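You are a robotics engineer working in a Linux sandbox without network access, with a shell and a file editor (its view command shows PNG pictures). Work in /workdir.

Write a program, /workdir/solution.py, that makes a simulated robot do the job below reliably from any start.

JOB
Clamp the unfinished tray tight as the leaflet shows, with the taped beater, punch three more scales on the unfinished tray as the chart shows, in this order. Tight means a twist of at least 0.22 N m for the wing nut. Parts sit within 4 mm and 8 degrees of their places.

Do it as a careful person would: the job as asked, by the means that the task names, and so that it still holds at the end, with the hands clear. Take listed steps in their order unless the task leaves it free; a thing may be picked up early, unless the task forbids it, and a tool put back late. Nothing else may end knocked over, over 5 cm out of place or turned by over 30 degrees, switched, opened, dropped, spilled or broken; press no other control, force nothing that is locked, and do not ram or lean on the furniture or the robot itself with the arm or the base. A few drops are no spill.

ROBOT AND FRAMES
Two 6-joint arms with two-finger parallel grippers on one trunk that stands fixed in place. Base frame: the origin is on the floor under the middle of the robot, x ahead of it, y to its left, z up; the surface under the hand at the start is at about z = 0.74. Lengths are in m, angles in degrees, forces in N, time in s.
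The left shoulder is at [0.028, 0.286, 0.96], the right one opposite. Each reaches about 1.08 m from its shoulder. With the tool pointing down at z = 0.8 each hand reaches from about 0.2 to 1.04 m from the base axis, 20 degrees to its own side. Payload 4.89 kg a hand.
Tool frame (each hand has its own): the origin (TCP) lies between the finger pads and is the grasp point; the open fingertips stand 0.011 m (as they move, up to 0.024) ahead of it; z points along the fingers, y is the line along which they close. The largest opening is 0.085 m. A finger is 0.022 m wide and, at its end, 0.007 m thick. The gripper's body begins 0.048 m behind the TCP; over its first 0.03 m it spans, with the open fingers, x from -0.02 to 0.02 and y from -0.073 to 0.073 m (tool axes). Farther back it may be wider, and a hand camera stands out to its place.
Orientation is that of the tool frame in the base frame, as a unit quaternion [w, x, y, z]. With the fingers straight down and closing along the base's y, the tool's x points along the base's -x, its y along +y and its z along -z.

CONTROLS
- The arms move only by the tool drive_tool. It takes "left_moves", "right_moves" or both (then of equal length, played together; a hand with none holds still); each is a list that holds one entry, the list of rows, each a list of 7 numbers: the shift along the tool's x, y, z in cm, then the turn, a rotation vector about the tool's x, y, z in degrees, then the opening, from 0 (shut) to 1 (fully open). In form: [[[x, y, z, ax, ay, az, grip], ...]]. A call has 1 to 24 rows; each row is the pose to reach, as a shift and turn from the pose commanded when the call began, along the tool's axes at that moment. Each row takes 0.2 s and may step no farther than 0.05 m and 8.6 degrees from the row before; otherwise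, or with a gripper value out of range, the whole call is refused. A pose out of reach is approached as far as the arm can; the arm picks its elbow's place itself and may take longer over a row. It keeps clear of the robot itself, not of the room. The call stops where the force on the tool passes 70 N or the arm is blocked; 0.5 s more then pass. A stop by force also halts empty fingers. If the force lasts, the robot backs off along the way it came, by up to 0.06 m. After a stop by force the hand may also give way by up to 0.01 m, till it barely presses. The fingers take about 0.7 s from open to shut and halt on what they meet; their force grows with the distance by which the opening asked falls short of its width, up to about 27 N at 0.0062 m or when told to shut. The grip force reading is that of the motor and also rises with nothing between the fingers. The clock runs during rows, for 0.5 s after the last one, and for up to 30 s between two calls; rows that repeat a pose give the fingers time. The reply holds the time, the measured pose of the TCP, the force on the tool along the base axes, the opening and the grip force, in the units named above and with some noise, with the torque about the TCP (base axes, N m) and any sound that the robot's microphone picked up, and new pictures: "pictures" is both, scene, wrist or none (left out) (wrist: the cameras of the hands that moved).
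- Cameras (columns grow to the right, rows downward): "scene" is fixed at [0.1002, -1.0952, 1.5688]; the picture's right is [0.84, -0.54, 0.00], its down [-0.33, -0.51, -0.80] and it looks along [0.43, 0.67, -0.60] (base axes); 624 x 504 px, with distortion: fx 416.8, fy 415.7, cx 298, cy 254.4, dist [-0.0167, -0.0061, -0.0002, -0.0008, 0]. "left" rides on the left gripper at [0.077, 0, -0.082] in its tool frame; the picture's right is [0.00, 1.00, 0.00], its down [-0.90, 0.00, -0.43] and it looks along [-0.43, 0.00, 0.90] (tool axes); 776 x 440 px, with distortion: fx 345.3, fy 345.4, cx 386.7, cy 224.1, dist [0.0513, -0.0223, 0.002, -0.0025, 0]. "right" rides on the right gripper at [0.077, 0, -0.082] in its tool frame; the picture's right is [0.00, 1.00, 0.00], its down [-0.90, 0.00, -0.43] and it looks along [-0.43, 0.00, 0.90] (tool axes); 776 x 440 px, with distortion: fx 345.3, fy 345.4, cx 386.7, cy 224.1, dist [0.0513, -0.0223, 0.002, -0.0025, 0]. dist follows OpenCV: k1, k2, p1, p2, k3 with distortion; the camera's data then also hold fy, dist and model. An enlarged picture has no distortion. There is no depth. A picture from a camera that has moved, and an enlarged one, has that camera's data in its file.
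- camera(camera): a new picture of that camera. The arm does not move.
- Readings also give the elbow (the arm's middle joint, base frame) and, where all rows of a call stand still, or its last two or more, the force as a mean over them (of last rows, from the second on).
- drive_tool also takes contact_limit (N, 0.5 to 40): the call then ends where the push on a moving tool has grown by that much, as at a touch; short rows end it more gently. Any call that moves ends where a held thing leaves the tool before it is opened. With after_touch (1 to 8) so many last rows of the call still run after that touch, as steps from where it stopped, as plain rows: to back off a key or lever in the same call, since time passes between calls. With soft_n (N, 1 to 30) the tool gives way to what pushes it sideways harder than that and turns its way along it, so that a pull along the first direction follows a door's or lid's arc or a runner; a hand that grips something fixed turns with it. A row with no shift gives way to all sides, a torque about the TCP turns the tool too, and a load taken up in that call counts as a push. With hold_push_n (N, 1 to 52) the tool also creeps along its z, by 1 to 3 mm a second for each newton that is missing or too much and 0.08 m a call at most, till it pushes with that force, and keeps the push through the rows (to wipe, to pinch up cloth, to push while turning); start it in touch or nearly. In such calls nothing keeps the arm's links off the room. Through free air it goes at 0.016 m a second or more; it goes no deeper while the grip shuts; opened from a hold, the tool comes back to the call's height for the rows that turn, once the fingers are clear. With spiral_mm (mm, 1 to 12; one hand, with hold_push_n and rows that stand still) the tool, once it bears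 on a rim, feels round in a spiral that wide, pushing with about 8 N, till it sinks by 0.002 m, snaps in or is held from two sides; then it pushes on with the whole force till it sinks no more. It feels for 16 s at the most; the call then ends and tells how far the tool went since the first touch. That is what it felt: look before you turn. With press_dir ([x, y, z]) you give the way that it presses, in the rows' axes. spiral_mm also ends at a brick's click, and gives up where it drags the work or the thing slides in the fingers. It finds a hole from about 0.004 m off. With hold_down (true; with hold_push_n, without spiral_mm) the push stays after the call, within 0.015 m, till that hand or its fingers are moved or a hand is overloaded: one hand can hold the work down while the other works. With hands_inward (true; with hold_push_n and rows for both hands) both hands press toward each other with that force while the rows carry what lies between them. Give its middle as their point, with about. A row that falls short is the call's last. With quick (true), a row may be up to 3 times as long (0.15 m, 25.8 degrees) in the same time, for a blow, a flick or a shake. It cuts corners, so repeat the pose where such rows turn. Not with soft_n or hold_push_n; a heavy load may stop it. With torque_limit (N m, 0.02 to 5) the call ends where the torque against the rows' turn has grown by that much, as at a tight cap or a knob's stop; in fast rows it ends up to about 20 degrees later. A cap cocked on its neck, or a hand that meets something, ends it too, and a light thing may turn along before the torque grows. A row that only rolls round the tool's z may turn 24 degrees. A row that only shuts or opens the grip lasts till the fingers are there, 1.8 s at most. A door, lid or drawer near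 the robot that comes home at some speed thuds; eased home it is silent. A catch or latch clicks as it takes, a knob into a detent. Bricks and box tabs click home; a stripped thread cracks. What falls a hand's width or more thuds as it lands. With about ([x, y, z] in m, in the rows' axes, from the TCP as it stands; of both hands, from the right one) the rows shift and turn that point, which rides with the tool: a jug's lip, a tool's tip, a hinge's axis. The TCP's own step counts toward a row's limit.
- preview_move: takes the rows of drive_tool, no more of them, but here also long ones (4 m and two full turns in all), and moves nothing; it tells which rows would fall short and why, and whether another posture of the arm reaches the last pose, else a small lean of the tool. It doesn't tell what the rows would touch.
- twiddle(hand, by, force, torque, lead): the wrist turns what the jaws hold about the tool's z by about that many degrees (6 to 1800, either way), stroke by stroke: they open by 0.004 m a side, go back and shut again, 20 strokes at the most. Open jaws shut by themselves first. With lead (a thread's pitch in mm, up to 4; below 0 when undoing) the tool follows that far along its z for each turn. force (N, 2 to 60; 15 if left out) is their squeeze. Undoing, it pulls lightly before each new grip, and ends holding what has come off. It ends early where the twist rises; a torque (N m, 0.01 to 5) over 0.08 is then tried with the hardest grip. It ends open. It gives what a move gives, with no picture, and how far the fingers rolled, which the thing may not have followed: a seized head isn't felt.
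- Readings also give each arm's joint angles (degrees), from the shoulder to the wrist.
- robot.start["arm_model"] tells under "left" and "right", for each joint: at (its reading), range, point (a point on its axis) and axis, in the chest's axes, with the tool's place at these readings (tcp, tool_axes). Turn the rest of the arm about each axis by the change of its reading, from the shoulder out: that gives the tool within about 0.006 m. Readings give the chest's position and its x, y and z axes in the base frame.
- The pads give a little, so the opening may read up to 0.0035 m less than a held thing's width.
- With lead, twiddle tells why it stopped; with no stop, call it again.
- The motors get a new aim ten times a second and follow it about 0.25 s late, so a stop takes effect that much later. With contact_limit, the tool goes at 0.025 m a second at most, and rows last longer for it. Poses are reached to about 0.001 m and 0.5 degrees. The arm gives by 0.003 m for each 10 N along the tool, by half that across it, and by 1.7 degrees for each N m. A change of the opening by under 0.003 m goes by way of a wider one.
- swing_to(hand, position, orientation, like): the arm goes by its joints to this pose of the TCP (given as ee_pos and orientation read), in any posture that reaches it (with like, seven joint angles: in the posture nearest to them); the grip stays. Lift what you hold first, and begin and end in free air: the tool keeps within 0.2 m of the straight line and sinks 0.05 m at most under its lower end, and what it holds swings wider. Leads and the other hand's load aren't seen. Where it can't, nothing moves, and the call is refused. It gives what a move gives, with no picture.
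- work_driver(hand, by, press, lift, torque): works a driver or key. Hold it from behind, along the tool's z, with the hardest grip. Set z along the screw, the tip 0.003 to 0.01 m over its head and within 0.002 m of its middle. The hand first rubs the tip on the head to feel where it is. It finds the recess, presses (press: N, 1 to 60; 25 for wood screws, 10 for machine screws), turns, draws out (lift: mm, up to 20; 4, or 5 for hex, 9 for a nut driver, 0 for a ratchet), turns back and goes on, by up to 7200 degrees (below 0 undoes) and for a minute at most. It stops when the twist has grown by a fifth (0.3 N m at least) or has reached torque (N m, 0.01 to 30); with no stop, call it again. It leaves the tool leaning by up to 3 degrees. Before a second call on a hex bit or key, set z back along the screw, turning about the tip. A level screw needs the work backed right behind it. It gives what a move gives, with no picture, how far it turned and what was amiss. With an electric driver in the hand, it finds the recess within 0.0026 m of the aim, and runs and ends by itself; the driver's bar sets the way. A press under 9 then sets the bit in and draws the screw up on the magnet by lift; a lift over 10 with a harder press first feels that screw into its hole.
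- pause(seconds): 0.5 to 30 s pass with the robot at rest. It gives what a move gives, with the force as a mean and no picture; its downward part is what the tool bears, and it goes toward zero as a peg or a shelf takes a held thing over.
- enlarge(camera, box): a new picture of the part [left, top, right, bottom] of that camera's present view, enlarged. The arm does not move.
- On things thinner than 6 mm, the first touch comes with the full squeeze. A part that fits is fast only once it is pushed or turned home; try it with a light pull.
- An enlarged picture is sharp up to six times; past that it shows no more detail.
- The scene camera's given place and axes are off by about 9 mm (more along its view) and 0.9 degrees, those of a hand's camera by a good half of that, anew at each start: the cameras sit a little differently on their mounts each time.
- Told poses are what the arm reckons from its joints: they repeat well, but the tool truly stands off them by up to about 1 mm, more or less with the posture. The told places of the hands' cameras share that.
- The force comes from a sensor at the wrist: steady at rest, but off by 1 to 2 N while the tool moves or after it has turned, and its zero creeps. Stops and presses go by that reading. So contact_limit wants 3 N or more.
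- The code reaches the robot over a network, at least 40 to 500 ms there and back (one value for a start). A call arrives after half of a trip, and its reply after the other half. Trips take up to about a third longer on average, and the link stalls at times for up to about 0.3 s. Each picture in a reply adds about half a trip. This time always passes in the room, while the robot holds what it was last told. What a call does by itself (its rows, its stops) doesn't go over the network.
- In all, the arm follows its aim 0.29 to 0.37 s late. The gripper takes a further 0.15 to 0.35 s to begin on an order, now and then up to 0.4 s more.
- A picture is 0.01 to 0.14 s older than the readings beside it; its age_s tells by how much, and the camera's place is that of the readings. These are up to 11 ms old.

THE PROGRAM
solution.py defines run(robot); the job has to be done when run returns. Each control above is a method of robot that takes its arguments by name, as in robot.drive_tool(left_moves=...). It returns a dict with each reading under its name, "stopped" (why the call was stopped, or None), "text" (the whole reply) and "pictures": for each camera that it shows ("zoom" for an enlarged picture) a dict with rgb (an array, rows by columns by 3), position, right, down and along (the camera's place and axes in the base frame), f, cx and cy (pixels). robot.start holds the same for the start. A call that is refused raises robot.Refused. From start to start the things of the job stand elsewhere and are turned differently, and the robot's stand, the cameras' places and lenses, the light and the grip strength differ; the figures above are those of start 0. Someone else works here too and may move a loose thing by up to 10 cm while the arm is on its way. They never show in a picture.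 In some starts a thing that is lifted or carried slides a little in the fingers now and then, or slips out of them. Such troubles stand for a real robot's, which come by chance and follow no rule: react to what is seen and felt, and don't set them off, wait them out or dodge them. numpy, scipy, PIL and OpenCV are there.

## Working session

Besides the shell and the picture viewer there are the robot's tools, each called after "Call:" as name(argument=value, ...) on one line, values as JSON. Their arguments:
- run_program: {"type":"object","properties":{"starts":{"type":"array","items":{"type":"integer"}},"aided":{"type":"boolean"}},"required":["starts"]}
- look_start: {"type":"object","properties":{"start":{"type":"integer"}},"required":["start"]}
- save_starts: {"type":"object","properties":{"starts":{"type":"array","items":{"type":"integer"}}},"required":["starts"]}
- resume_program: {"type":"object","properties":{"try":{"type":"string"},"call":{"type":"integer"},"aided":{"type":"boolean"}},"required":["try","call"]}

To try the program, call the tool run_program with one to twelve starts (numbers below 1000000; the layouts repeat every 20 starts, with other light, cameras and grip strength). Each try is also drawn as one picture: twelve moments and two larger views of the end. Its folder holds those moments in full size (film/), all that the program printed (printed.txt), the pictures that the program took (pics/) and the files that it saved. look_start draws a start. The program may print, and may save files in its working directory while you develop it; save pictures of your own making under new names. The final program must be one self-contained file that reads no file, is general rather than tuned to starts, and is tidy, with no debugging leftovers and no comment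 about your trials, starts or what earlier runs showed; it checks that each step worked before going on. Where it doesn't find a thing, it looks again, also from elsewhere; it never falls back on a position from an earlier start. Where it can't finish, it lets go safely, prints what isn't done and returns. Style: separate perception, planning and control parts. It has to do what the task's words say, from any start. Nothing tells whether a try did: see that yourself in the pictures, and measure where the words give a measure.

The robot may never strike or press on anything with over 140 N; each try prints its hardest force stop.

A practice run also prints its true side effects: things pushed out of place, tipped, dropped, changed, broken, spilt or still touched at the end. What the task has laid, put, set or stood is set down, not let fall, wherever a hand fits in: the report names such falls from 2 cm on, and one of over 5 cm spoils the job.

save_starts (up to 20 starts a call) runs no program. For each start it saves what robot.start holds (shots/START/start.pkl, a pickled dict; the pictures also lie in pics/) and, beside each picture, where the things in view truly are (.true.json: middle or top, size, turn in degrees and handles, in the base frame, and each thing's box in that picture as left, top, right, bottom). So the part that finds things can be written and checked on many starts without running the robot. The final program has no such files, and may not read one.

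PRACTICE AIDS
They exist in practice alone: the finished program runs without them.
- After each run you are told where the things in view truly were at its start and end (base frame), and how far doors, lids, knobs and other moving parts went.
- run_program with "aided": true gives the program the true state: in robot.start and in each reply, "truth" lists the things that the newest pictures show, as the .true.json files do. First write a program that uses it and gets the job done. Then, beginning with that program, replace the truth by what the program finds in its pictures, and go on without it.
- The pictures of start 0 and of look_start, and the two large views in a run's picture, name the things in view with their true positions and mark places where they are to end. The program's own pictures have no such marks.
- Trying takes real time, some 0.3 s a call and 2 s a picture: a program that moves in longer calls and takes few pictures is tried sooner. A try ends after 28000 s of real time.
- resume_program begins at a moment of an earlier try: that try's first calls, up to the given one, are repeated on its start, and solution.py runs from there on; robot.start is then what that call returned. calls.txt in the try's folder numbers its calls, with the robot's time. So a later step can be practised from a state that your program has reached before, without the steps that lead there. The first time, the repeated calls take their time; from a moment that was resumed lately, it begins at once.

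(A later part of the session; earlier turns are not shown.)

Call:
run_program(starts=[54,55,56,57,58,59,60,61,62,63,64,65], aided=true)

```text
start 54: the program ran to its end; ended at 457 s after 204 calls; force stops 0; side effects: bench punch tipped; picture: runs/046_start54/film.png
truly, at the start (base frame, m): ring pad middle [0.68, -0.271, 0.747], turned -95.0 degrees; unfinished tray middle [0.677, -0.66, 0.761], turned 170.0 degrees; clamp strap middle [0.291, -0.046, 0.746], turned -162.0 degrees; clamp strap middle [0.307, -0.41, 0.746], turned 107.0 degrees; wing nut middle [0.304, -0.218, 0.753], turned 148.0 degrees; wing nut middle [0.288, -0.32, 0.753], turned 14.0 degrees; taped beater middle [0.515, 0.104, 0.755], turned -7.0 degrees; orange punch middle [0.639, -0.02, 0.796], turned 0.0 degrees
truly, at the end (base frame, m): ring pad middle [0.455, -0.18, 0.777], turned -94.0 degrees; unfinished tray middle [0.455, -0.18, 0.805], turned -89.0 degrees; clamp strap middle [0.301, -0.122, 0.746], turned -157.0 degrees; clamp strap middle [0.386, -0.383, 0.776], turned 100.0 degrees; wing nut middle [0.576, -0.352, 0.753], turned 90.0 degrees; wing nut middle [0.443, -0.092, 0.808], turned 99.0 degrees; taped beater middle [0.515, 0.104, 0.755], turned -7.0 degrees; orange punch middle [0.466, -0.119, 0.802], turned 88.0 degrees
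s [-154   58    6] 0; s [ -69 -203   36] 0; n [-11  87  68] 0; n [ 121 -172   13] 0; p [11 61 62] 90;  457.1 end calls 204 cpu 45

start 55: the program ran to its end; ended at 415 s after 159 calls; force stops 0; side effects: strap on the floor; wing nut on the floor; picture: runs/046_start55/film.png
truly, at the start (base frame, m): ring pad middle [0.724, -0.178, 0.747], turned -34.0 degrees; unfinished tray middle [0.606, -0.655, 0.761], turned 80.0 degrees; clamp strap middle [0.353, 0.012, 0.746], turned 111.0 degrees; clamp strap middle [0.366, -0.42, 0.746], turned -88.0 degrees; wing nut middle [0.34, -0.217, 0.753], turned 131.0 degrees; wing nut middle [0.346, -0.301, 0.753], turned 109.0 degrees; taped beater middle [0.535, 0.146, 0.755], turned 4.0 degrees; orange punch middle [0.689, 0.03, 0.796], turned 0.0 degrees
truly, at the end (base frame, m): ring pad middle [0.505, -0.13, 0.777], turned -33.0 degrees; unfinished tray middle [0.504, -0.13, 0.805], turned -89.0 degrees; clamp strap middle [0.529, -0.008, 0.006], turned 161.0 degrees; clamp strap middle [0.333, -0.5, 0.746], turned -91.0 degrees; wing nut middle [0.106, -0.753, 0.008], turned -140.0 degrees; wing nut middle [0.412, -0.163, 0.809], turned 109.0 degrees; taped beater middle [0.535, 0.146, 0.755], turned 4.0 degrees; orange punch middle [0.689, 0.03, 0.796], turned 0.0 degrees; clamping leaflet middle [0.976, -0.116, 0.873], turned -91.0 degrees
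truly, parts that move: light switch rocker turns from -7 (shut) to 7 (open) degrees: 7 at the start, 7 to 7 on the way, 7 at the end
s [  24  121 -734] 0; s [-172 -371    6] 0; n [-93 -34  69] 4; n [-399 -624 -732] 103; p [184 159  56] 2;  414.7 end calls 159 cpu 38

start 56: the program ran to its end; ended at 581 s after 209 calls; force stops 0; side effects: bench punch tipped; picture: runs/046_start56/film.png
truly, at the start (base frame, m): ring pad middle [0.692, -0.113, 0.747], turned -177.0 degrees; unfinished tray middle [0.774, -0.603, 0.761], turned 120.0 degrees; clamp strap middle [0.31, -0.085, 0.746], turned -94.0 degrees; clamp strap middle [0.422, -0.41, 0.746], turned 159.0 degrees; wing nut middle [0.289, -0.012, 0.753], turned -147.0 degrees; wing nut middle [0.496, -0.401, 0.753], turned -121.0 degrees; taped beater middle [0.444, 0.165, 0.755], turned -3.0 degrees; orange punch middle [0.639, 0.03, 0.796], turned 0.0 degrees
truly, at the end (base frame, m): ring pad middle [0.455, -0.13, 0.777], turned -177.0 degrees; unfinished tray middle [0.455, -0.13, 0.805], turned -91.0 degrees; clamp strap middle [0.668, -0.277, 0.746], turned -99.0 degrees; clamp strap middle [0.448, -0.049, 0.803], turned -110.0 degrees; wing nut middle [0.444, -0.24, 0.81], turned -85.0 degrees; wing nut middle [0.532, -0.103, 0.803], turned 106.0 degrees; taped beater middle [0.444, 0.165, 0.755], turned -3.0 degrees; orange punch middle [0.386, -0.142, 0.802], turned -108.0 degrees
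truly, parts that move: light switch rocker turns from -7 (shut) to 7 (open) degrees: 7 at the start, 7 to 7 on the way, 7 at the end
132 the pad slipped out of the fingers.
s [-8 82 63] 4; s [ 212 -146    6] 0; n [76 28 63] 103; n [ -12 -109   70] 11; p [-70 -11  62] 89;  580.5 end calls 209 cpu 51

start 57: the program ran to its end; ended at 558 s after 222 calls; force stops 0; side effects: bench punch tipped; picture: runs/046_start57/film.png
truly, at the start (base frame, m): ring pad middle [0.659, -0.17, 0.747], turned 76.0 degrees; unfinished tray middle [0.669, -0.603, 0.761], turned 179.0 degrees; clamp strap middle [0.289, -0.04, 0.746], turned -95.0 degrees; clamp strap middle [0.302, -0.15, 0.746], turned 137.0 degrees; wing nut middle [0.285, 0.049, 0.753], turned 34.0 degrees; wing nut middle [0.351, -0.382, 0.753], turned 60.0 degrees; taped beater middle [0.437, 0.153, 0.755], turned -166.0 degrees; orange punch middle [0.639, 0.03, 0.796], turned 0.0 degrees
truly, at the end (base frame, m): ring pad middle [0.455, -0.13, 0.777], turned 77.0 degrees; unfinished tray middle [0.455, -0.13, 0.805], turned -88.0 degrees; clamp strap middle [0.453, -0.063, 0.801], turned -45.0 degrees; clamp strap middle [0.459, -0.385, 0.746], turned 107.0 degrees; wing nut middle [0.391, -0.162, 0.808], turned 73.0 degrees; wing nut middle [0.444, -0.088, 0.808], turned 123.0 degrees; taped beater middle [0.437, 0.153, 0.755], turned -166.0 degrees; orange punch middle [0.426, -0.106, 0.802], turned 76.0 degrees
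s [-2 67 61] 0; s [   4 -255    6] 0; n [-11  41  68] 0; n [-64 -32  68] 0; p [-29  24  62] 90;  557.3 end calls 222 cpu 56

start 58: the program ran to its end; ended at 523 s after 203 calls; force stops 0; side effects: bench punch tipped; picture: runs/046_start58/film.png
truly, at the start (base frame, m): ring pad middle [0.721, -0.067, 0.747], turned -32.0 degrees; unfinished tray middle [0.635, -0.498, 0.761], turned 79.0 degrees; clamp strap middle [0.334, 0.08, 0.746], turned -134.0 degrees; clamp strap middle [0.377, -0.367, 0.746], turned 129.0 degrees; wing nut middle [0.343, -0.141, 0.753], turned -134.0 degrees; wing nut middle [0.331, -0.197, 0.753], turned 5.0 degrees; taped beater middle [0.584, 0.199, 0.755], turned -2.0 degrees; orange punch middle [0.689, 0.08, 0.796], turned 0.0 degrees
truly, at the end (base frame, m): ring pad middle [0.505, -0.081, 0.777], turned -31.0 degrees; unfinished tray middle [0.506, -0.079, 0.805], turned -89.0 degrees; clamp strap middle [0.414, -0.082, 0.807], turned -119.0 degrees; clamp strap middle [0.448, -0.103, 0.801], turned -150.0 degrees; wing nut middle [0.531, 0.011, 0.803], turned -15.0 degrees; taped beater middle [0.584, 0.199, 0.755], turned -2.0 degrees; orange punch middle [0.456, -0.092, 0.817], turned -85.0 degrees
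s [-57 -23  61] 0; s [-90  -3  68] 28; n [26 91 63] 113; n [  52 -148   38] 103; p [-49 -12  77] 81;  522.6 end calls 203 cpu 52

start 59: the program ran to its end; ended at 406 s after 185 calls; force stops 0; side effects: bench punch tipped; picture: runs/046_start59/film.png
truly, at the start (base frame, m): ring pad middle [0.681, -0.113, 0.747], turned 81.0 degrees; unfinished tray middle [0.662, -0.554, 0.761], turned -57.0 degrees; clamp strap middle [0.298, -0.11, 0.746], turned 13.0 degrees; clamp strap middle [0.3, -0.286, 0.746], turned -101.0 degrees; wing nut middle [0.281, 0.14, 0.753], turned 16.0 degrees; wing nut middle [0.31, -0.389, 0.753], turned 135.0 degrees; taped beater middle [0.529, 0.193, 0.755], turned 1.0 degrees; orange punch middle [0.639, 0.08, 0.796], turned 0.0 degrees
truly, at the end (base frame, m): ring pad middle [0.455, -0.08, 0.777], turned 81.0 degrees; unfinished tray middle [0.456, -0.079, 0.805], turned -90.0 degrees; clamp strap middle [0.535, -0.097, 0.801], turned 86.0 degrees; clamp strap middle [0.401, -0.255, 0.776], turned -117.0 degrees; wing nut middle [0.356, -0.025, 0.811], turned -28.0 degrees; wing nut middle [0.399, -0.091, 0.808], turned 123.0 degrees; taped beater middle [0.529, 0.193, 0.755], turned 1.0 degrees; orange punch middle [0.411, -0.082, 0.814], turned -45.0 degrees
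s [ 80 -18  61] 1; s [ -54 -175   36] 180; n [-56 -11  68] 0; n [-99  55  71] 11; p [-44  -2  74] 72;  405.8 end calls 185 cpu 46

start 60: the program ran to its end; ended at 210 s after 86 calls; force stops 0; side effects: none; picture: runs/046_start60/film.png
truly, at the start (base frame, m): ring pad middle [0.689, -0.206, 0.747], turned -168.0 degrees; unfinished tray middle [0.706, -0.603, 0.761], turned 170.0 degrees; clamp strap middle [0.312, -0.109, 0.746], turned 55.0 degrees; clamp strap middle [0.43, -0.456, 0.746], turned -36.0 degrees; wing nut middle [0.288, -0.004, 0.753], turned -156.0 degrees; wing nut middle [0.29, -0.404, 0.753], turned -140.0 degrees; taped beater middle [0.53, 0.135, 0.755], turned -3.0 degrees; orange punch middle [0.639, 0.03, 0.796], turned 0.0 degrees; clamping leaflet middle [0.916, -0.116, 0.873], turned -90.0 degrees
truly, at the end (base frame, m): ring pad middle [0.455, -0.131, 0.777], turned -167.0 degrees; unfinished tray middle [0.442, -0.121, 0.807], turned -89.0 degrees; clamp strap middle [0.7, -0.29, 0.746], turned 0.0 degrees; clamp strap middle [0.43, -0.456, 0.746], turned -36.0 degrees; wing nut middle [0.288, -0.004, 0.753], turned -156.0 degrees; taped beater middle [0.53, 0.135, 0.755], turned -3.0 degrees; orange punch middle [0.639, 0.03, 0.796], turned 0.0 degrees
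200 the right hand fell short of its goal.
205 the right hand fell short of its goal.
210 the right hand fell short of its goal.
 210.5 ABORT
 210.5 end calls 86 cpu 41

start 61: the program ran to its end; ended at 485 s after 201 calls; force stops 0; side effects: bench punch tipped; picture: runs/046_start61/film.png
truly, at the start (base frame, m): ring pad middle [0.687, -0.353, 0.747], turned 176.0 degrees; unfinished tray middle [0.623, -0.68, 0.761], turned -95.0 degrees; clamp strap middle [0.303, -0.113, 0.746], turned -155.0 degrees; clamp strap middle [0.292, -0.262, 0.746], turned -82.0 degrees; wing nut middle [0.34, 0.051, 0.753], turned 64.0 degrees; wing nut middle [0.279, -0.402, 0.753], turned -172.0 degrees; taped beater middle [0.594, 0.044, 0.755], turned -16.0 degrees; orange punch middle [0.639, -0.07, 0.796], turned 0.0 degrees; clamping leaflet middle [0.909, -0.252, 0.873], turned -90.0 degrees
truly, at the end (base frame, m): unfinished tray middle [0.456, -0.228, 0.805], turned -90.0 degrees; clamp strap middle [0.588, -0.131, 0.746], turned 70.0 degrees; clamp strap middle [0.283, -0.845, 0.746], turned -93.0 degrees; wing nut middle [0.399, -0.184, 0.808], turned 62.0 degrees; wing nut middle [0.439, -0.303, 0.803], turned 179.0 degrees; taped beater middle [0.594, 0.044, 0.755], turned -16.0 degrees; orange punch middle [0.568, -0.056, 0.775], turned -124.0 degrees
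s [133  99   6] 180; s [-172 -615    6] 0; n [-16 -73  63] 103; n [-56  46  68] 0; p [113 174  35] 51;  484.4 end calls 201 cpu 50

start 62: the program ran to its end; ended at 485 s after 205 calls; force stops 0; side effects: bench punch tipped; picture: runs/046_start62/film.png
truly, at the start (base frame, m): ring pad middle [0.737, -0.149, 0.747], turned -91.0 degrees; unfinished tray middle [0.557, -0.542, 0.761], turned 91.0 degrees; clamp strap middle [0.375, -0.044, 0.746], turned -86.0 degrees; clamp strap middle [0.332, -0.238, 0.746], turned 92.0 degrees; wing nut middle [0.321, 0.199, 0.753], turned -148.0 degrees; wing nut middle [0.505, -0.337, 0.753], turned -8.0 degrees; taped beater middle [0.54, 0.183, 0.755], turned 167.0 degrees; orange punch middle [0.689, 0.08, 0.796], turned 0.0 degrees
truly, at the end (base frame, m): ring pad middle [0.505, -0.081, 0.777], turned -89.0 degrees; unfinished tray middle [0.505, -0.08, 0.805], turned -90.0 degrees; clamp strap middle [0.497, -0.1, 0.801], turned -100.0 degrees; clamp strap middle [0.369, -0.257, 0.762], turned -180.0 degrees; wing nut middle [0.614, -0.104, 0.811], turned 178.0 degrees; wing nut middle [0.504, -0.284, 0.839], turned -64.0 degrees; taped beater middle [0.54, 0.183, 0.755], turned 167.0 degrees; orange punch middle [0.476, -0.145, 0.802], turned -164.0 degrees
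s [ -9 -20  61] 0; s [-136 -177   22] 30; n [109 -24  71] 11; n [  -1 -204   99] 0; p [-29 -65  62] 89;  484.6 end calls 205 cpu 48

start 63: the program ran to its end; ended at 532 s after 235 calls; force stops 0; side effects: bench punch tipped; picture: runs/046_start63/film.png
truly, at the start (base frame, m): ring pad middle [0.781, -0.31, 0.747], turned 35.0 degrees; unfinished tray middle [0.746, -0.667, 0.761], turned 164.0 degrees; clamp strap middle [0.496, -0.48, 0.746], turned 20.0 degrees; clamp strap middle [0.399, -0.279, 0.746], turned 11.0 degrees; wing nut middle [0.397, -0.091, 0.753], turned 86.0 degrees; wing nut middle [0.411, -0.418, 0.753], turned 104.0 degrees; taped beater middle [0.663, 0.094, 0.755], turned -4.0 degrees; orange punch middle [0.739, -0.02, 0.796], turned 0.0 degrees
truly, at the end (base frame, m): ring pad middle [0.556, -0.18, 0.777], turned 38.0 degrees; unfinished tray middle [0.554, -0.179, 0.805], turned -90.0 degrees; clamp strap middle [0.524, -0.435, 0.746], turned 30.0 degrees; clamp strap middle [0.554, -0.093, 0.803], turned -68.0 degrees; wing nut middle [0.624, -0.348, 0.783], turned 90.0 degrees; wing nut middle [0.52, -0.115, 0.803], turned 159.0 degrees; taped beater middle [0.663, 0.094, 0.755], turned -4.0 degrees; orange punch middle [0.505, -0.178, 0.802], turned 175.0 degrees
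124 the nut is no longer where it was.
194 the strap slipped out of the fingers.
s [-1 87 63] 3; s [ -31 -255    6] 0; n [-35  65  63] 103; n [  69 -168   43] 0; p [-50   2  62] 90;  531.6 end calls 235 cpu 60

start 64: the program ran to its end; ended at 481 s after 204 calls; force stops 0; side effects: bench punch tipped; picture: runs/046_start64/film.png
truly, at the start (base frame, m): ring pad middle [0.689, -0.284, 0.747], turned -87.0 degrees; unfinished tray middle [0.648, -0.727, 0.761], turned -83.0 degrees; clamp strap middle [0.296, -0.08, 0.746], turned 115.0 degrees; clamp strap middle [0.307, -0.179, 0.746], turned -76.0 degrees; wing nut middle [0.269, 0.073, 0.753], turned -85.0 degrees; wing nut middle [0.435, -0.464, 0.753], turned 100.0 degrees; taped beater middle [0.493, 0.098, 0.755], turned 5.0 degrees; orange punch middle [0.639, -0.02, 0.796], turned 0.0 degrees
truly, at the end (base frame, m): ring pad middle [0.455, -0.18, 0.777], turned -83.0 degrees; unfinished tray middle [0.455, -0.18, 0.805], turned -90.0 degrees; clamp strap middle [0.414, -0.572, 0.752], turned 146.0 degrees; clamp strap middle [0.536, -0.248, 0.803], turned -126.0 degrees; wing nut middle [0.357, 0.049, 0.753], turned 162.0 degrees; wing nut middle [0.46, -0.496, 0.753], turned -87.0 degrees; taped beater middle [0.493, 0.098, 0.755], turned 5.0 degrees; orange punch middle [0.574, -0.024, 0.783], turned 164.0 degrees
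s [ 81 -68  63] 10; s [ -41 -392   12] 90; n [-98 229  13] 0; n [   5 -316   13] 180; p [119 156  43] 99;  480.5 end calls 204 cpu 49

start 65: the program ran to its end; ended at 454 s after 203 calls; force stops 0; side effects: bench punch tipped; picture: runs/046_start65/film.png
truly, at the start (base frame, m): ring pad middle [0.72, -0.182, 0.747], turned 137.0 degrees; unfinished tray middle [0.747, -0.68, 0.761], turned -122.0 degrees; clamp strap middle [0.352, -0.114, 0.746], turned 168.0 degrees; clamp strap middle [0.349, -0.346, 0.746], turned -88.0 degrees; wing nut middle [0.339, 0.009, 0.753], turned 149.0 degrees; wing nut middle [0.393, -0.466, 0.753], turned -131.0 degrees; taped beater middle [0.577, 0.122, 0.755], turned 2.0 degrees; orange punch middle [0.689, -0.02, 0.796], turned 0.0 degrees
truly, at the end (base frame, m): ring pad middle [0.505, -0.18, 0.777], turned 138.0 degrees; unfinished tray middle [0.505, -0.181, 0.805], turned -91.0 degrees; clamp strap middle [0.584, -0.151, 0.803], turned -119.0 degrees; clamp strap middle [0.317, -0.353, 0.746], turned -79.0 degrees; wing nut middle [0.439, -0.213, 0.808], turned 110.0 degrees; wing nut middle [0.473, -0.244, 0.803], turned -8.0 degrees; taped beater middle [0.577, 0.122, 0.755], turned 2.0 degrees; orange punch middle [0.551, -0.125, 0.802], turned -150.0 degrees
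truly, parts that move: light switch rocker turns from -7 (shut) to 7 (open) degrees: 7 at the start, 7 to 7 on the way, 7 at the end
106 the fingers met something on their way to the pad.
s [79 28 63] 6; s [-188 -174    6] 0; n [-32 -65  63] 103; n [-66 -34  68] 0; p [46 54 62] 90;  453.7 end calls 203 cpu 51
```

```bash
cd /workdir; wc -l src/*.py; cat build.sh; cat src/d9_job.py src/d2_clamp.py
```

```text
   109 src/a0_geometry.py
    74 src/a1_sizes.py
   201 src/b0_view.py
   129 src/b1_fit.py
    64 src/b2_shapes.py
   132 src/b3_find.py
   148 src/b4_bench.py
   122 src/b5_read.py
   126 src/b6_cuts.py
    88 src/c0_kin.py
   259 src/c2_plan.py
   110 src/d0_hand.py
   272 src/d1_skills.py
   155 src/d2_clamp.py
   233 src/d3_punch.py
    34 src/d9_job.py
  2256 total
#!/bin/bash
# build.sh [final | extra.py ...]
cd /workdir
if [ "$1" = final ]; then cat src/*.py > solution.py; else cat src/*.py dev/log.py "$@" > solution.py; fi
python -c "import ast;ast.parse(open('/workdir/solution.py').read())"; python -m pyflakes solution.py 2>/dev/null | grep -v redefinition; wc -l solution.py
# ---- The job ---------------------------------------------------------------------------

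STEPS = ("lay the pad", "lay the tray", "lay the straps", "start the wing nuts", "tighten the wing nuts",
         "punch the first scale", "punch the second scale", "punch the third scale", "put the tools back")


def look_over(worker):
    worker.survey()
    for thing in worker.bench.things:
        if thing.lost:
            worker.search(worker.right, thing)
    worker.measure_studs()
    return True


def actions(worker):
    """What is done for each of the steps."""
    clamping, punching = Clamping(worker), Punching(worker)
    return [clamping.lay_pad, clamping.lay_tray, clamping.lay_straps, clamping.start_nuts, clamping.tighten_nuts,
            *(functools.partial(punching.punch_scale, row) for row in ROWS), punching.put_tools_back]


def run(robot):
    worker, undone = Worker(robot), list(STEPS)
    try:
        worker.persist(look_over, worker, tries=3)
        for action in actions(worker):
            action()
            undone.pop(0)
    except Trouble as trouble:
        print(f"Giving up: {trouble}.")
    finally:
        worker.stand_back()
        print(f"Not done: {', '.join(undone)}." if undone else "The tray is clamped and three scales are punched.")
# ---- Clamping the tray -----------------------------------------------------------------

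THREAD_START, NUT_SEAT, THREAD_PITCH = -0.0152, -0.0227, 0.00125
FORK_PLAY = 44
TIGHT = 0.42


def rolls(angle, step):
    return [turn(Z, part) for part in np.linspace(0, angle, int(np.ceil(abs(angle) / step)) + 1)[1:]]


def screwed(nut, angle):
    """A nut's pose after it has been turned clockwise by this angle."""
    return raised(nut, -THREAD_PITCH * angle / 360) @ turn(Z, -angle)


class Clamping:
    """The leaflet's steps: the pad, the tray, two straps, two wing nuts."""

    def __init__(self, worker):
        self.worker, self.bench, self.hand = worker, worker.bench, worker.right
        self.tray_seat = self.bench.board @ shift(0, 0, BOARD_TOP + PAD_TOP) @ turn(Z, -90)
        self.nuts = []

    def seats(self, kind, stud):
        stud = shift(place_of(stud)) @ turn(Z, yaw_of(self.bench.board) + 90)
        if kind == "strap":
            return any_yaw(raised(stud, HEEL_TOP - STUD_TOP), 180)
        return any_yaw(raised(stud, THREAD_START), 30)

    def lay_pad(self):
        goals = any_yaw(raised(self.bench.board, BOARD_TOP), 30)
        self.worker.persist(self.worker.bring, self.bench.one("pad"), goals, 0.003, 16)

    def keep_in_reach(self, part):
        """Lay a part aside if the tray, once it is on the pad, would leave no room to take it."""
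        if part.lost:
            self.worker.search(self.hand, part)
        later = self.worker.scene(self.hand).after({self.bench.one("tray"): self.tray_seat})
        if plan_transfer(later, self.hand.arm, part, self.seats(part.kind, self.bench.studs[0])):
            return True
        self.worker.lay_aside(part, [self.bench, later])
        return False

    def seat_tray(self, tray):
        """Set the tray on the pad, then push it to the very middle with the fingertips at its rim."""
        hand, middle = self.hand, place_of(self.tray_seat)
        if not self.worker.bring(tray, [self.tray_seat], 0.011, 5):
            return False
        if not is_near(tray.pose, self.tray_seat, 0.0016, 5):
            for way in heading(np.arange(45.0, 360, 90)):
                if (place_of(tray.pose) - middle) @ way > 0.0008:
                    rim = middle + (TRAY_RADIUS + 0.0092) * way + (TRAY_TOP + 0.015) * Z
                    goal = hand_pose(rim, wrap(bearing(way), 180))
                    hand.opening = 0.002
                    self.worker.travel(hand, shift(0.016 * way) @ goal)
                    hand.touch(goal, 15.0, 0.002)
                    hand.move(shift(0.008 * way) @ goal, shift(0.008 * way + HOVER * Z) @ goal)
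            self.worker.inspect(hand, tray, self.tray_seat)
        return not tray.lost and is_near(tray.pose, self.tray_seat, 0.002, 5)

    def lay_tray(self):
        for part in self.bench.all("nut") + self.bench.all("strap"):
            self.worker.persist(self.keep_in_reach, part)
        self.worker.persist(self.seat_tray, self.bench.one("tray"), tries=10)

    def fit_pair(self, kind, angle):
        """Put one part of this kind over each stud, the left one on the left."""
        parts = sorted(self.bench.all(kind), key=lambda part: -part.pose[1, 3])
        for part, stud in zip(parts, self.bench.studs):
            self.worker.persist(self.worker.bring, part, self.seats(kind, stud), 0.003, angle)
        return parts

    def lay_straps(self):
        self.fit_pair("strap", 6)

    def start_nuts(self):
        self.nuts = list(zip(self.fit_pair("nut", 16), self.bench.studs))

    def over_nut(self, nut, stud, offset, lowest):
        """The upright hand on the stud's axis at the nut's height, turned by offset from its wings."""
        ahead = bearing(place_of(stud) - self.hand.arm.base) - 15
        yaw = ahead + lowest + (yaw_of(nut.pose) + offset - ahead - lowest) % 180
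        return hand_pose((*stud[:2, 3], nut.pose[2, 3] + 0.0285), yaw), yaw - ahead - lowest

    def reach_nut(self, nut, stud, offset, lowest, opening):
        """See how the wings stand and bring the open fingers down round them."""
        hand = self.hand
        hand.opening = 0.06
        self.worker.travel(hand, raised(self.over_nut(nut, stud, offset, lowest)[0], HOVER))
        score, pose = wing_pose(nut.pose, hand.view(nut.middle(), 0.045))
        if score < 0.3:
            raise Trouble("the wing nut is not to be seen on its stud")
        nut.pose = pose
        goal, stroke = self.over_nut(nut, stud, offset, lowest)
        hand.opening = opening
        hand.move(raised(goal, 0.03), step=0.04)
        if hand.touch(goal, 8.0, 0.004):
            raise Trouble("the fingers met the wing nut")
        return stroke

    def run_down(self, nut, stud):
        """Turn a nut by half turns, pinched by its wing tips, till it all but bears on its strap."""
        hand = self.hand
        stroke = self.reach_nut(nut, stud, 90, -90, 0.058)
        back = [shift(0, 0, THREAD_PITCH * angle / 360) @ turn(Z, -angle) for angle in np.linspace(0, 180, 9)]
        hand.grip(0)
        while hand.width > 0.04:
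            left = (nut.pose[2, 3] - stud[2, 3] - NUT_SEAT) / THREAD_PITCH * 360
            before, stroke = hand.pose, np.clip(left, 1, stroke)
            stiff = hand.drive(rolls(stroke, 23), torque_limit=0.45)
            turned = apart(before, hand.pose)[1]
            nut.pose = screwed(nut.pose, turned)
            if stiff or left - turned < 10:
                break
            stroke = 180
            hand.drive(back + back[-1:] * 2, [0.058] * 10 + [0])
        hand.grip(0.058)
        hand.move(raised(hand.pose, 0.04))
        return nut.pose[2, 3] - stud[2, 3] < NUT_SEAT + THREAD_PITCH / 2

    def tighten(self, nut, stud, most):
        """Turn a nut by this angle at most, the fingers a fork behind its wings. Gives the twist felt."""
        hand = self.hand
        most = min(self.reach_nut(nut, stud, 0, -20, 0.028) + 125, FORK_PLAY + most)
        first = hand.arm.attitude(hand.pose)[2]
        hand.drive(rolls(30, 15) + [turn(Z, 30)] * 2)
        idle = hand.reading("ft_torque")[2]
        hand.drive(rolls(most - 30, max(2.2, (most - 30) / 23)), torque_limit=0.2)
        for _ in range(30):
            hand.drive([turn(Z, 2)] * 3)
            twist, turned = hand.reading("ft_torque")[2] - idle, first - hand.arm.attitude(hand.pose)[2]
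            if twist >= TIGHT or turned > most:
                break
        nut.pose = screwed(nut.pose, max(turned - FORK_PLAY, 0))
        hand.drive(rolls(-30, 15))
        hand.move(raised(hand.pose, 0.04))
        return twist

    def tighten_nuts(self):
        """Bring both nuts down, then tighten them in turns, a little at a time, so that the tray stays level."""
        for nut in self.nuts:
            self.worker.persist(self.run_down, *nut, tries=4)
        twists = [TIGHT / 2] * 2
        for nut in self.nuts[::-1] * 8:
            twists.append(self.tighten(*nut, 100 if max(twists[-2:]) < 0.08 else 35))
            if min(twists[-3:]) >= TIGHT:
                return self.worker.persist(self.tray_sits, self.bench.one("tray"), tries=2)
        raise Trouble("the wing nuts do not come tight")

    def tray_sits(self, tray):
        self.worker.inspect(self.hand, tray, self.tray_seat)
        return not tray.lost and is_near(tray.pose, self.tray_seat, 0.004, 8)
```

```bash
cd /workdir; cat src/d1_skills.py
```

```text
# ---- Looking and carrying --------------------------------------------------------------

SURVEY = {"left": [((0.50, 0.10, 1.13), 0, -15), ((0.55, 0.12, 1.13), -85, -15)],
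          "right": [((0.42, -0.66, 1.13), 0, -20), ((0.62, -0.68, 1.14), 0, -12), ((0.58, -0.62, 1.14), -90, -8),
                    ((0.58, -0.52, 1.14), 90, -15), ((0.56, -0.20, 1.14), 90, 0), ((0.42, -0.12, 1.14), 0, -25),
                    ((0.56, -0.10, 1.14), -80, -8), ((0.56, -0.10, 1.14), 0, -5)]}
REST = {"left": hand_pose((0.36, 0.56, 1.12)), "right": hand_pose((0.45, -0.66, 1.10))}
SURE = 0.45
HOVER = 0.055
FEELS = {"strap": 1, "nut": 1, "punch": 3}


class Worker:
    """Both hands at the bench, with the skills to find, take and set down loose things."""

    def __init__(self, robot):
        readings = dict(robot.start)
        self.left, self.right = Hand(robot, "left", readings), Hand(robot, "right", readings)
        self.bench = None

    def survey(self):
        """Look over the whole table, calibrate both cameras on its grain, and find all the things."""
        views = {}
        self.right.move(hand_pose(*SURVEY["right"][0]))
        for hand in (self.left, self.right):
            views[hand.side] = []
            for viewpoint in SURVEY[hand.side]:
                hand.move(hand_pose(*viewpoint))
                views[hand.side].append(hand.view())
            if hand is self.left:
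                hand.move(REST["left"])
        mounts, agreeing = calibrate(views)
        if agreeing < 200:
            raise Trouble("the views of the table do not agree")
        for hand in (self.left, self.right):
            hand.mount, hand.wood = mounts[hand.side], wood_tint(views[hand.side])
            for view in views[hand.side]:
                view.wood = hand.wood
        self.bench = read_bench(views["left"] + views["right"])
        if self.bench is None:
            raise Trouble("the clamping board is not in view")

    def measure_studs(self):
        """See each stud from two sides: that gives its place, and the camera's error close to the hand."""
        hand, sightings = self.right, []
        for stud in self.bench.studs:
            outward = bearing(place_of(stud) - hand.arm.base)
            sightings.append([])
            for yaw in sorted((outward - 100, outward + 70), key=lambda a: abs(a - hand.arm.attitude(hand.pose)[2])):
                self.travel(hand, hand_pose(place_of(stud) + 0.06 * Z, yaw, -8))
                sightings[-1].append(hand.view(place_of(stud) - 0.015 * Z, 0.035))
        self.bench.studs, hand.mount = locate_studs(self.bench.studs, sightings, hand.mount)
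        first, second = map(place_of, self.bench.studs)
        self.bench.board = shift((first + second) / 2 - STUD_TOP * Z) @ turn(Z, bearing(first - second) - 90)

    def other(self, hand):
        return self.left if hand is self.right else self.right

    def scene(self, hand, parking=False):
        """The bench with the other arm, which is out of the way unless it is loaded or this one parks."""
        other = self.other(hand)
        pose = other.pose if other.load or parking else REST[other.side]
        return self.bench.with_arm(arm_bulk(other.arm, pose, other.load))

    def route(self, hand, goal):
        if hand.load:
            balls, centre = loaded_balls(hand.load, hand.hold, hand.width), place_of(hand.hold)
        else:
            balls, centre = hand_balls(max(hand.opening, hand.width)), 0 * Z
        return plan_route(self.scene(hand, goal is REST[hand.side]), hand.arm, hand.pose, goal, balls, centre)

    def travel(self, hand, goal):
        """Go to the goal by a clear route. The other hand gets out of the way first, if it is empty."""
        if not self.other(hand).load and goal is not REST[hand.side]:
            self.park(self.other(hand))
        way = self.route(hand, goal)
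        if way is None:
            raise Trouble(f"there is no clear way for the {hand.side} hand")
        hand.move(*way[:-1])
        if not is_near(way[-2], goal, 0.001, 1):
            hand.move(goal, step=0.025)

    def park(self, hand):
        if not is_near(hand.pose, REST[hand.side], 0.02, 5):
            self.travel(hand, REST[hand.side])

    def look_round(self, hand, point, distance, radius, yaws):
        """Views of a place from each of these sides, as far as the hand gets there."""
        if hand.load:
            raise Trouble(f"the {hand.side} hand is not empty")
        views, balls = [], hand_balls(FULL_OPENING)
        hand.opening = FULL_OPENING
        for yaw in yaws:
            for pose in viewpoints(point, distance, yaw):
                if room_at(self.bench, hand.arm, pose, balls, sink=0.015) > TRAVEL_ROOM and self.route(hand, pose):
                    self.travel(hand, pose)
                    views.append(hand.view(point, radius))
                    break
        return views

    def inspect(self, hand, thing, guess):
        """Look from two sides whether a thing lies about here, and take in its exact pose if so."""
        size = max(BULKS[thing.kind])
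        views = self.look_round(hand, middle_of(thing.kind, guess), 0.24 + size, size + 0.025, (-60, 30))
        score, pose = examine(self.bench, thing, guess, views)
        thing.lost = score < SURE
        if not thing.lost:
            thing.pose = pose

    def search(self, hand, thing):
        """Find a thing that is not where it was: near that place first, then all over the table."""
        size = max(BULKS[thing.kind])
        for place in search_places(self.bench, thing):
            views = self.look_round(hand, place, 0.40, 0.25, (80, 0, -80))
            region = place[:2] - size - 0.2, place[:2] + size + 0.2
            for _, pose in candidates(self.bench, thing, views, region)[:3]:
                self.inspect(hand, thing, pose)
                if not thing.lost:
                    return
        raise Trouble(f"the {thing.kind} is nowhere to be seen")

    def confirm(self, hand, thing):
        """Look from where the hand is that a thing lies as believed, and take in its exact pose."""
        view = hand.view(thing.middle(), max(BULKS[thing.kind]) + 0.025)
        score, pose = recheck(thing.kind, thing.pose, view)
        if score < SURE:
            thing.lost = True
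            raise Trouble(f"the {thing.kind} is no longer where it was")
        thing.pose = pose

    def seize(self, hand, thing, grasp):
        """Go to a thing, see that it is still there, and shut the fingers on it."""
        if hand.load:
            raise Trouble(f"the {hand.side} hand is not empty")
        planned = thing.pose
        hand.opening = max(grasp.opening, 0.05) if thing.kind == "strap" and not grasp.cost else grasp.opening
        self.travel(hand, backed(planned @ grasp.pose, HOVER))
        self.confirm(hand, thing)
        goal = thing.pose @ grasp.pose
        if not is_near(planned @ grasp.pose, goal, 0.014 if thing.kind == "beater" else 0.006, 10):
            raise Trouble(f"the {thing.kind} lies otherwise than planned for")
        hand.opening = grasp.opening
        hand.move(backed(goal, 0.025), step=0.02)
        if hand.touch(goal, 8.0, 0.004) and not is_near(hand.pose, goal, 0.003, 5):
            thing.lost = True
            raise Trouble(f"the fingers met something on their way to the {thing.kind}")
        hand.grip(0)
        if not max(0.0012, grasp.width - grasp.give) < hand.width < grasp.width + 0.005:
            thing.lost = True
            hand.grip(grasp.opening)
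            raise Trouble(f"the fingers did not close on the {thing.kind} as they should")
        hand.take_load(thing, inverse(hand.pose) @ thing.pose)

    def take(self, hand, thing, grasp):
        self.seize(hand, thing, grasp)
        if thing.kind in SMALL and tilt_of(hand.pose) < 175 and not is_standing(thing.kind, thing.pose):
            hand.move(backed(hand.pose, HOVER), step=0.02)

    def look_at_load(self, hand):
        """See how the held thing sits in the fingers. Gives the view."""
        thing = hand.load
        if thing.kind == "punch":
            view = hand.view(moved(thing.pose, 0.018 * Z), 0.032)
        else:
            view = hand.view(thing.middle(), max(BULKS[thing.kind]) + 0.02)
        pose = refit_held(thing.kind, thing.pose, view)
        if pose is None:
            raise Trouble(f"the {thing.kind} is not held as it should be")
        thing.pose, hand.hold = pose, inverse(hand.pose) @ pose
        return view

    def lower(self, hand, goal):
        """Lower the held thing till it is borne. A small one that stops early feels for its way."""
        thing = hand.load
        for feel in range(FEELS.get(thing.kind, 0) + 1):
            if feel:
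                hand.drive([np.eye(4)] * 2, hold_push_n=5, spiral_mm=5, press_dir=list(-hand.pose[2, :3]))
            hand.touch(raised(hand.pose, goal[2, 3] - thing.pose[2, 3] - 0.008))
            if thing.pose[2, 3] < goal[2, 3] + (0.005 if thing.kind in SMALL else 0.009):
                return
        raise Trouble(f"the {thing.kind} does not go down into its place")

    def put(self, hand, goal, opening):
        """Carry the held thing over the goal, set it down, let go, and look at it."""
        thing = hand.load
        above = raised(goal, entry_height(self.bench, thing, goal))
        self.travel(hand, raised(above, 0.012) @ inverse(hand.hold))
        if thing.kind != "tray":
            self.look_at_load(hand)
        hand.move(above @ inverse(hand.hold), step=0.01)
        self.lower(hand, goal)
        self.release(hand, opening)
        thing.pose = goal
        if thing.kind == "tray":
            self.inspect(hand, thing, goal)
        else:
            self.confirm(hand, thing)

    def release(self, hand, opening):
        hand.forget_load()
        hand.grip(opening)
        hand.move(backed(hand.pose, HOVER), step=0.02)

    def transfer(self, hands, thing, goals, makeshift=False):
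        """Set a thing at one of the goals with the first of these hands that can. Tells whether one could."""
        for hand in hands:
            plan = plan_transfer(self.scene(hand), hand.arm, thing, goals, makeshift)
            if plan:
                grasp, goal = plan
                self.take(hand, thing, grasp)
                self.put(hand, goal, grasp.opening)
                return True
        return False

    def lay_aside(self, thing, benches):
        for upright in (True, False):
            if self.transfer((self.right, self.left), thing, aside_goals(benches, thing, upright), makeshift=True):
                return
        raise Trouble(f"there is no way to take the {thing.kind}")

    def bring(self, thing, goals, distance, angle, hands=None):
        """One try at having a thing lie at one of its goals; it is laid aside first if it lies badly."""
        if thing.lost:
            self.search(self.right, thing)
        if not any(is_near(thing.pose, goal, distance, angle) for goal in goals):
            if not self.transfer(hands or (self.right,), thing, goals):
                self.lay_aside(thing, [self.bench])
        return not thing.lost and any(is_near(thing.pose, goal, distance, angle) for goal in goals)

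    def let_go(self, hand):
        """Leave the hand empty and in free air; what it holds is laid down on a free part of the table."""
        if hand.load:
            thing = hand.load
            droop = 0.6 * max(BULKS[thing.kind])
            for goal in dumping_poses(self.bench, thing, hand.pose):
                if hand.arm.slack(goal) > 0 and self.route(hand, raised(goal, droop + 0.05)):
                    with contextlib.suppress(Trouble):
                        self.travel(hand, raised(goal, droop + 0.05))
                    break
        if hand.load:
            hand.touch(raised(hand.pose, TABLE - hand.pose[2, 3]), 8.0)
            hand.forget_load(lost=True)
        if hand.opening == 0:
            hand.grip(min(hand.width + 0.014, FULL_OPENING))
        if hand.pose[2, 3] < TABLE + 0.2:
            hand.move(backed(hand.pose, HOVER), step=0.02)

    def free_hands(self, hands=None):
        for hand in hands or (self.right, self.left):
            with contextlib.suppress(Trouble):
                self.let_go(hand)

    def stand_back(self):
        """End with both hands empty and clear of the work."""
        if self.bench:
            self.free_hands()
            for hand in (self.right, self.left):
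                with contextlib.suppress(Trouble):
                    self.park(hand)

    def persist(self, step, *arguments, tries=8, recover=None):
        """Try a step till it tells that it is done; after trouble, free the hands first."""
        for _ in range(tries):
            try:
                if step(*arguments):
                    return
            except Trouble as trouble:
                print(f"Trying again: {trouble}.")
                (recover or self.free_hands)()
        raise Trouble("it did not work in several tries")
```

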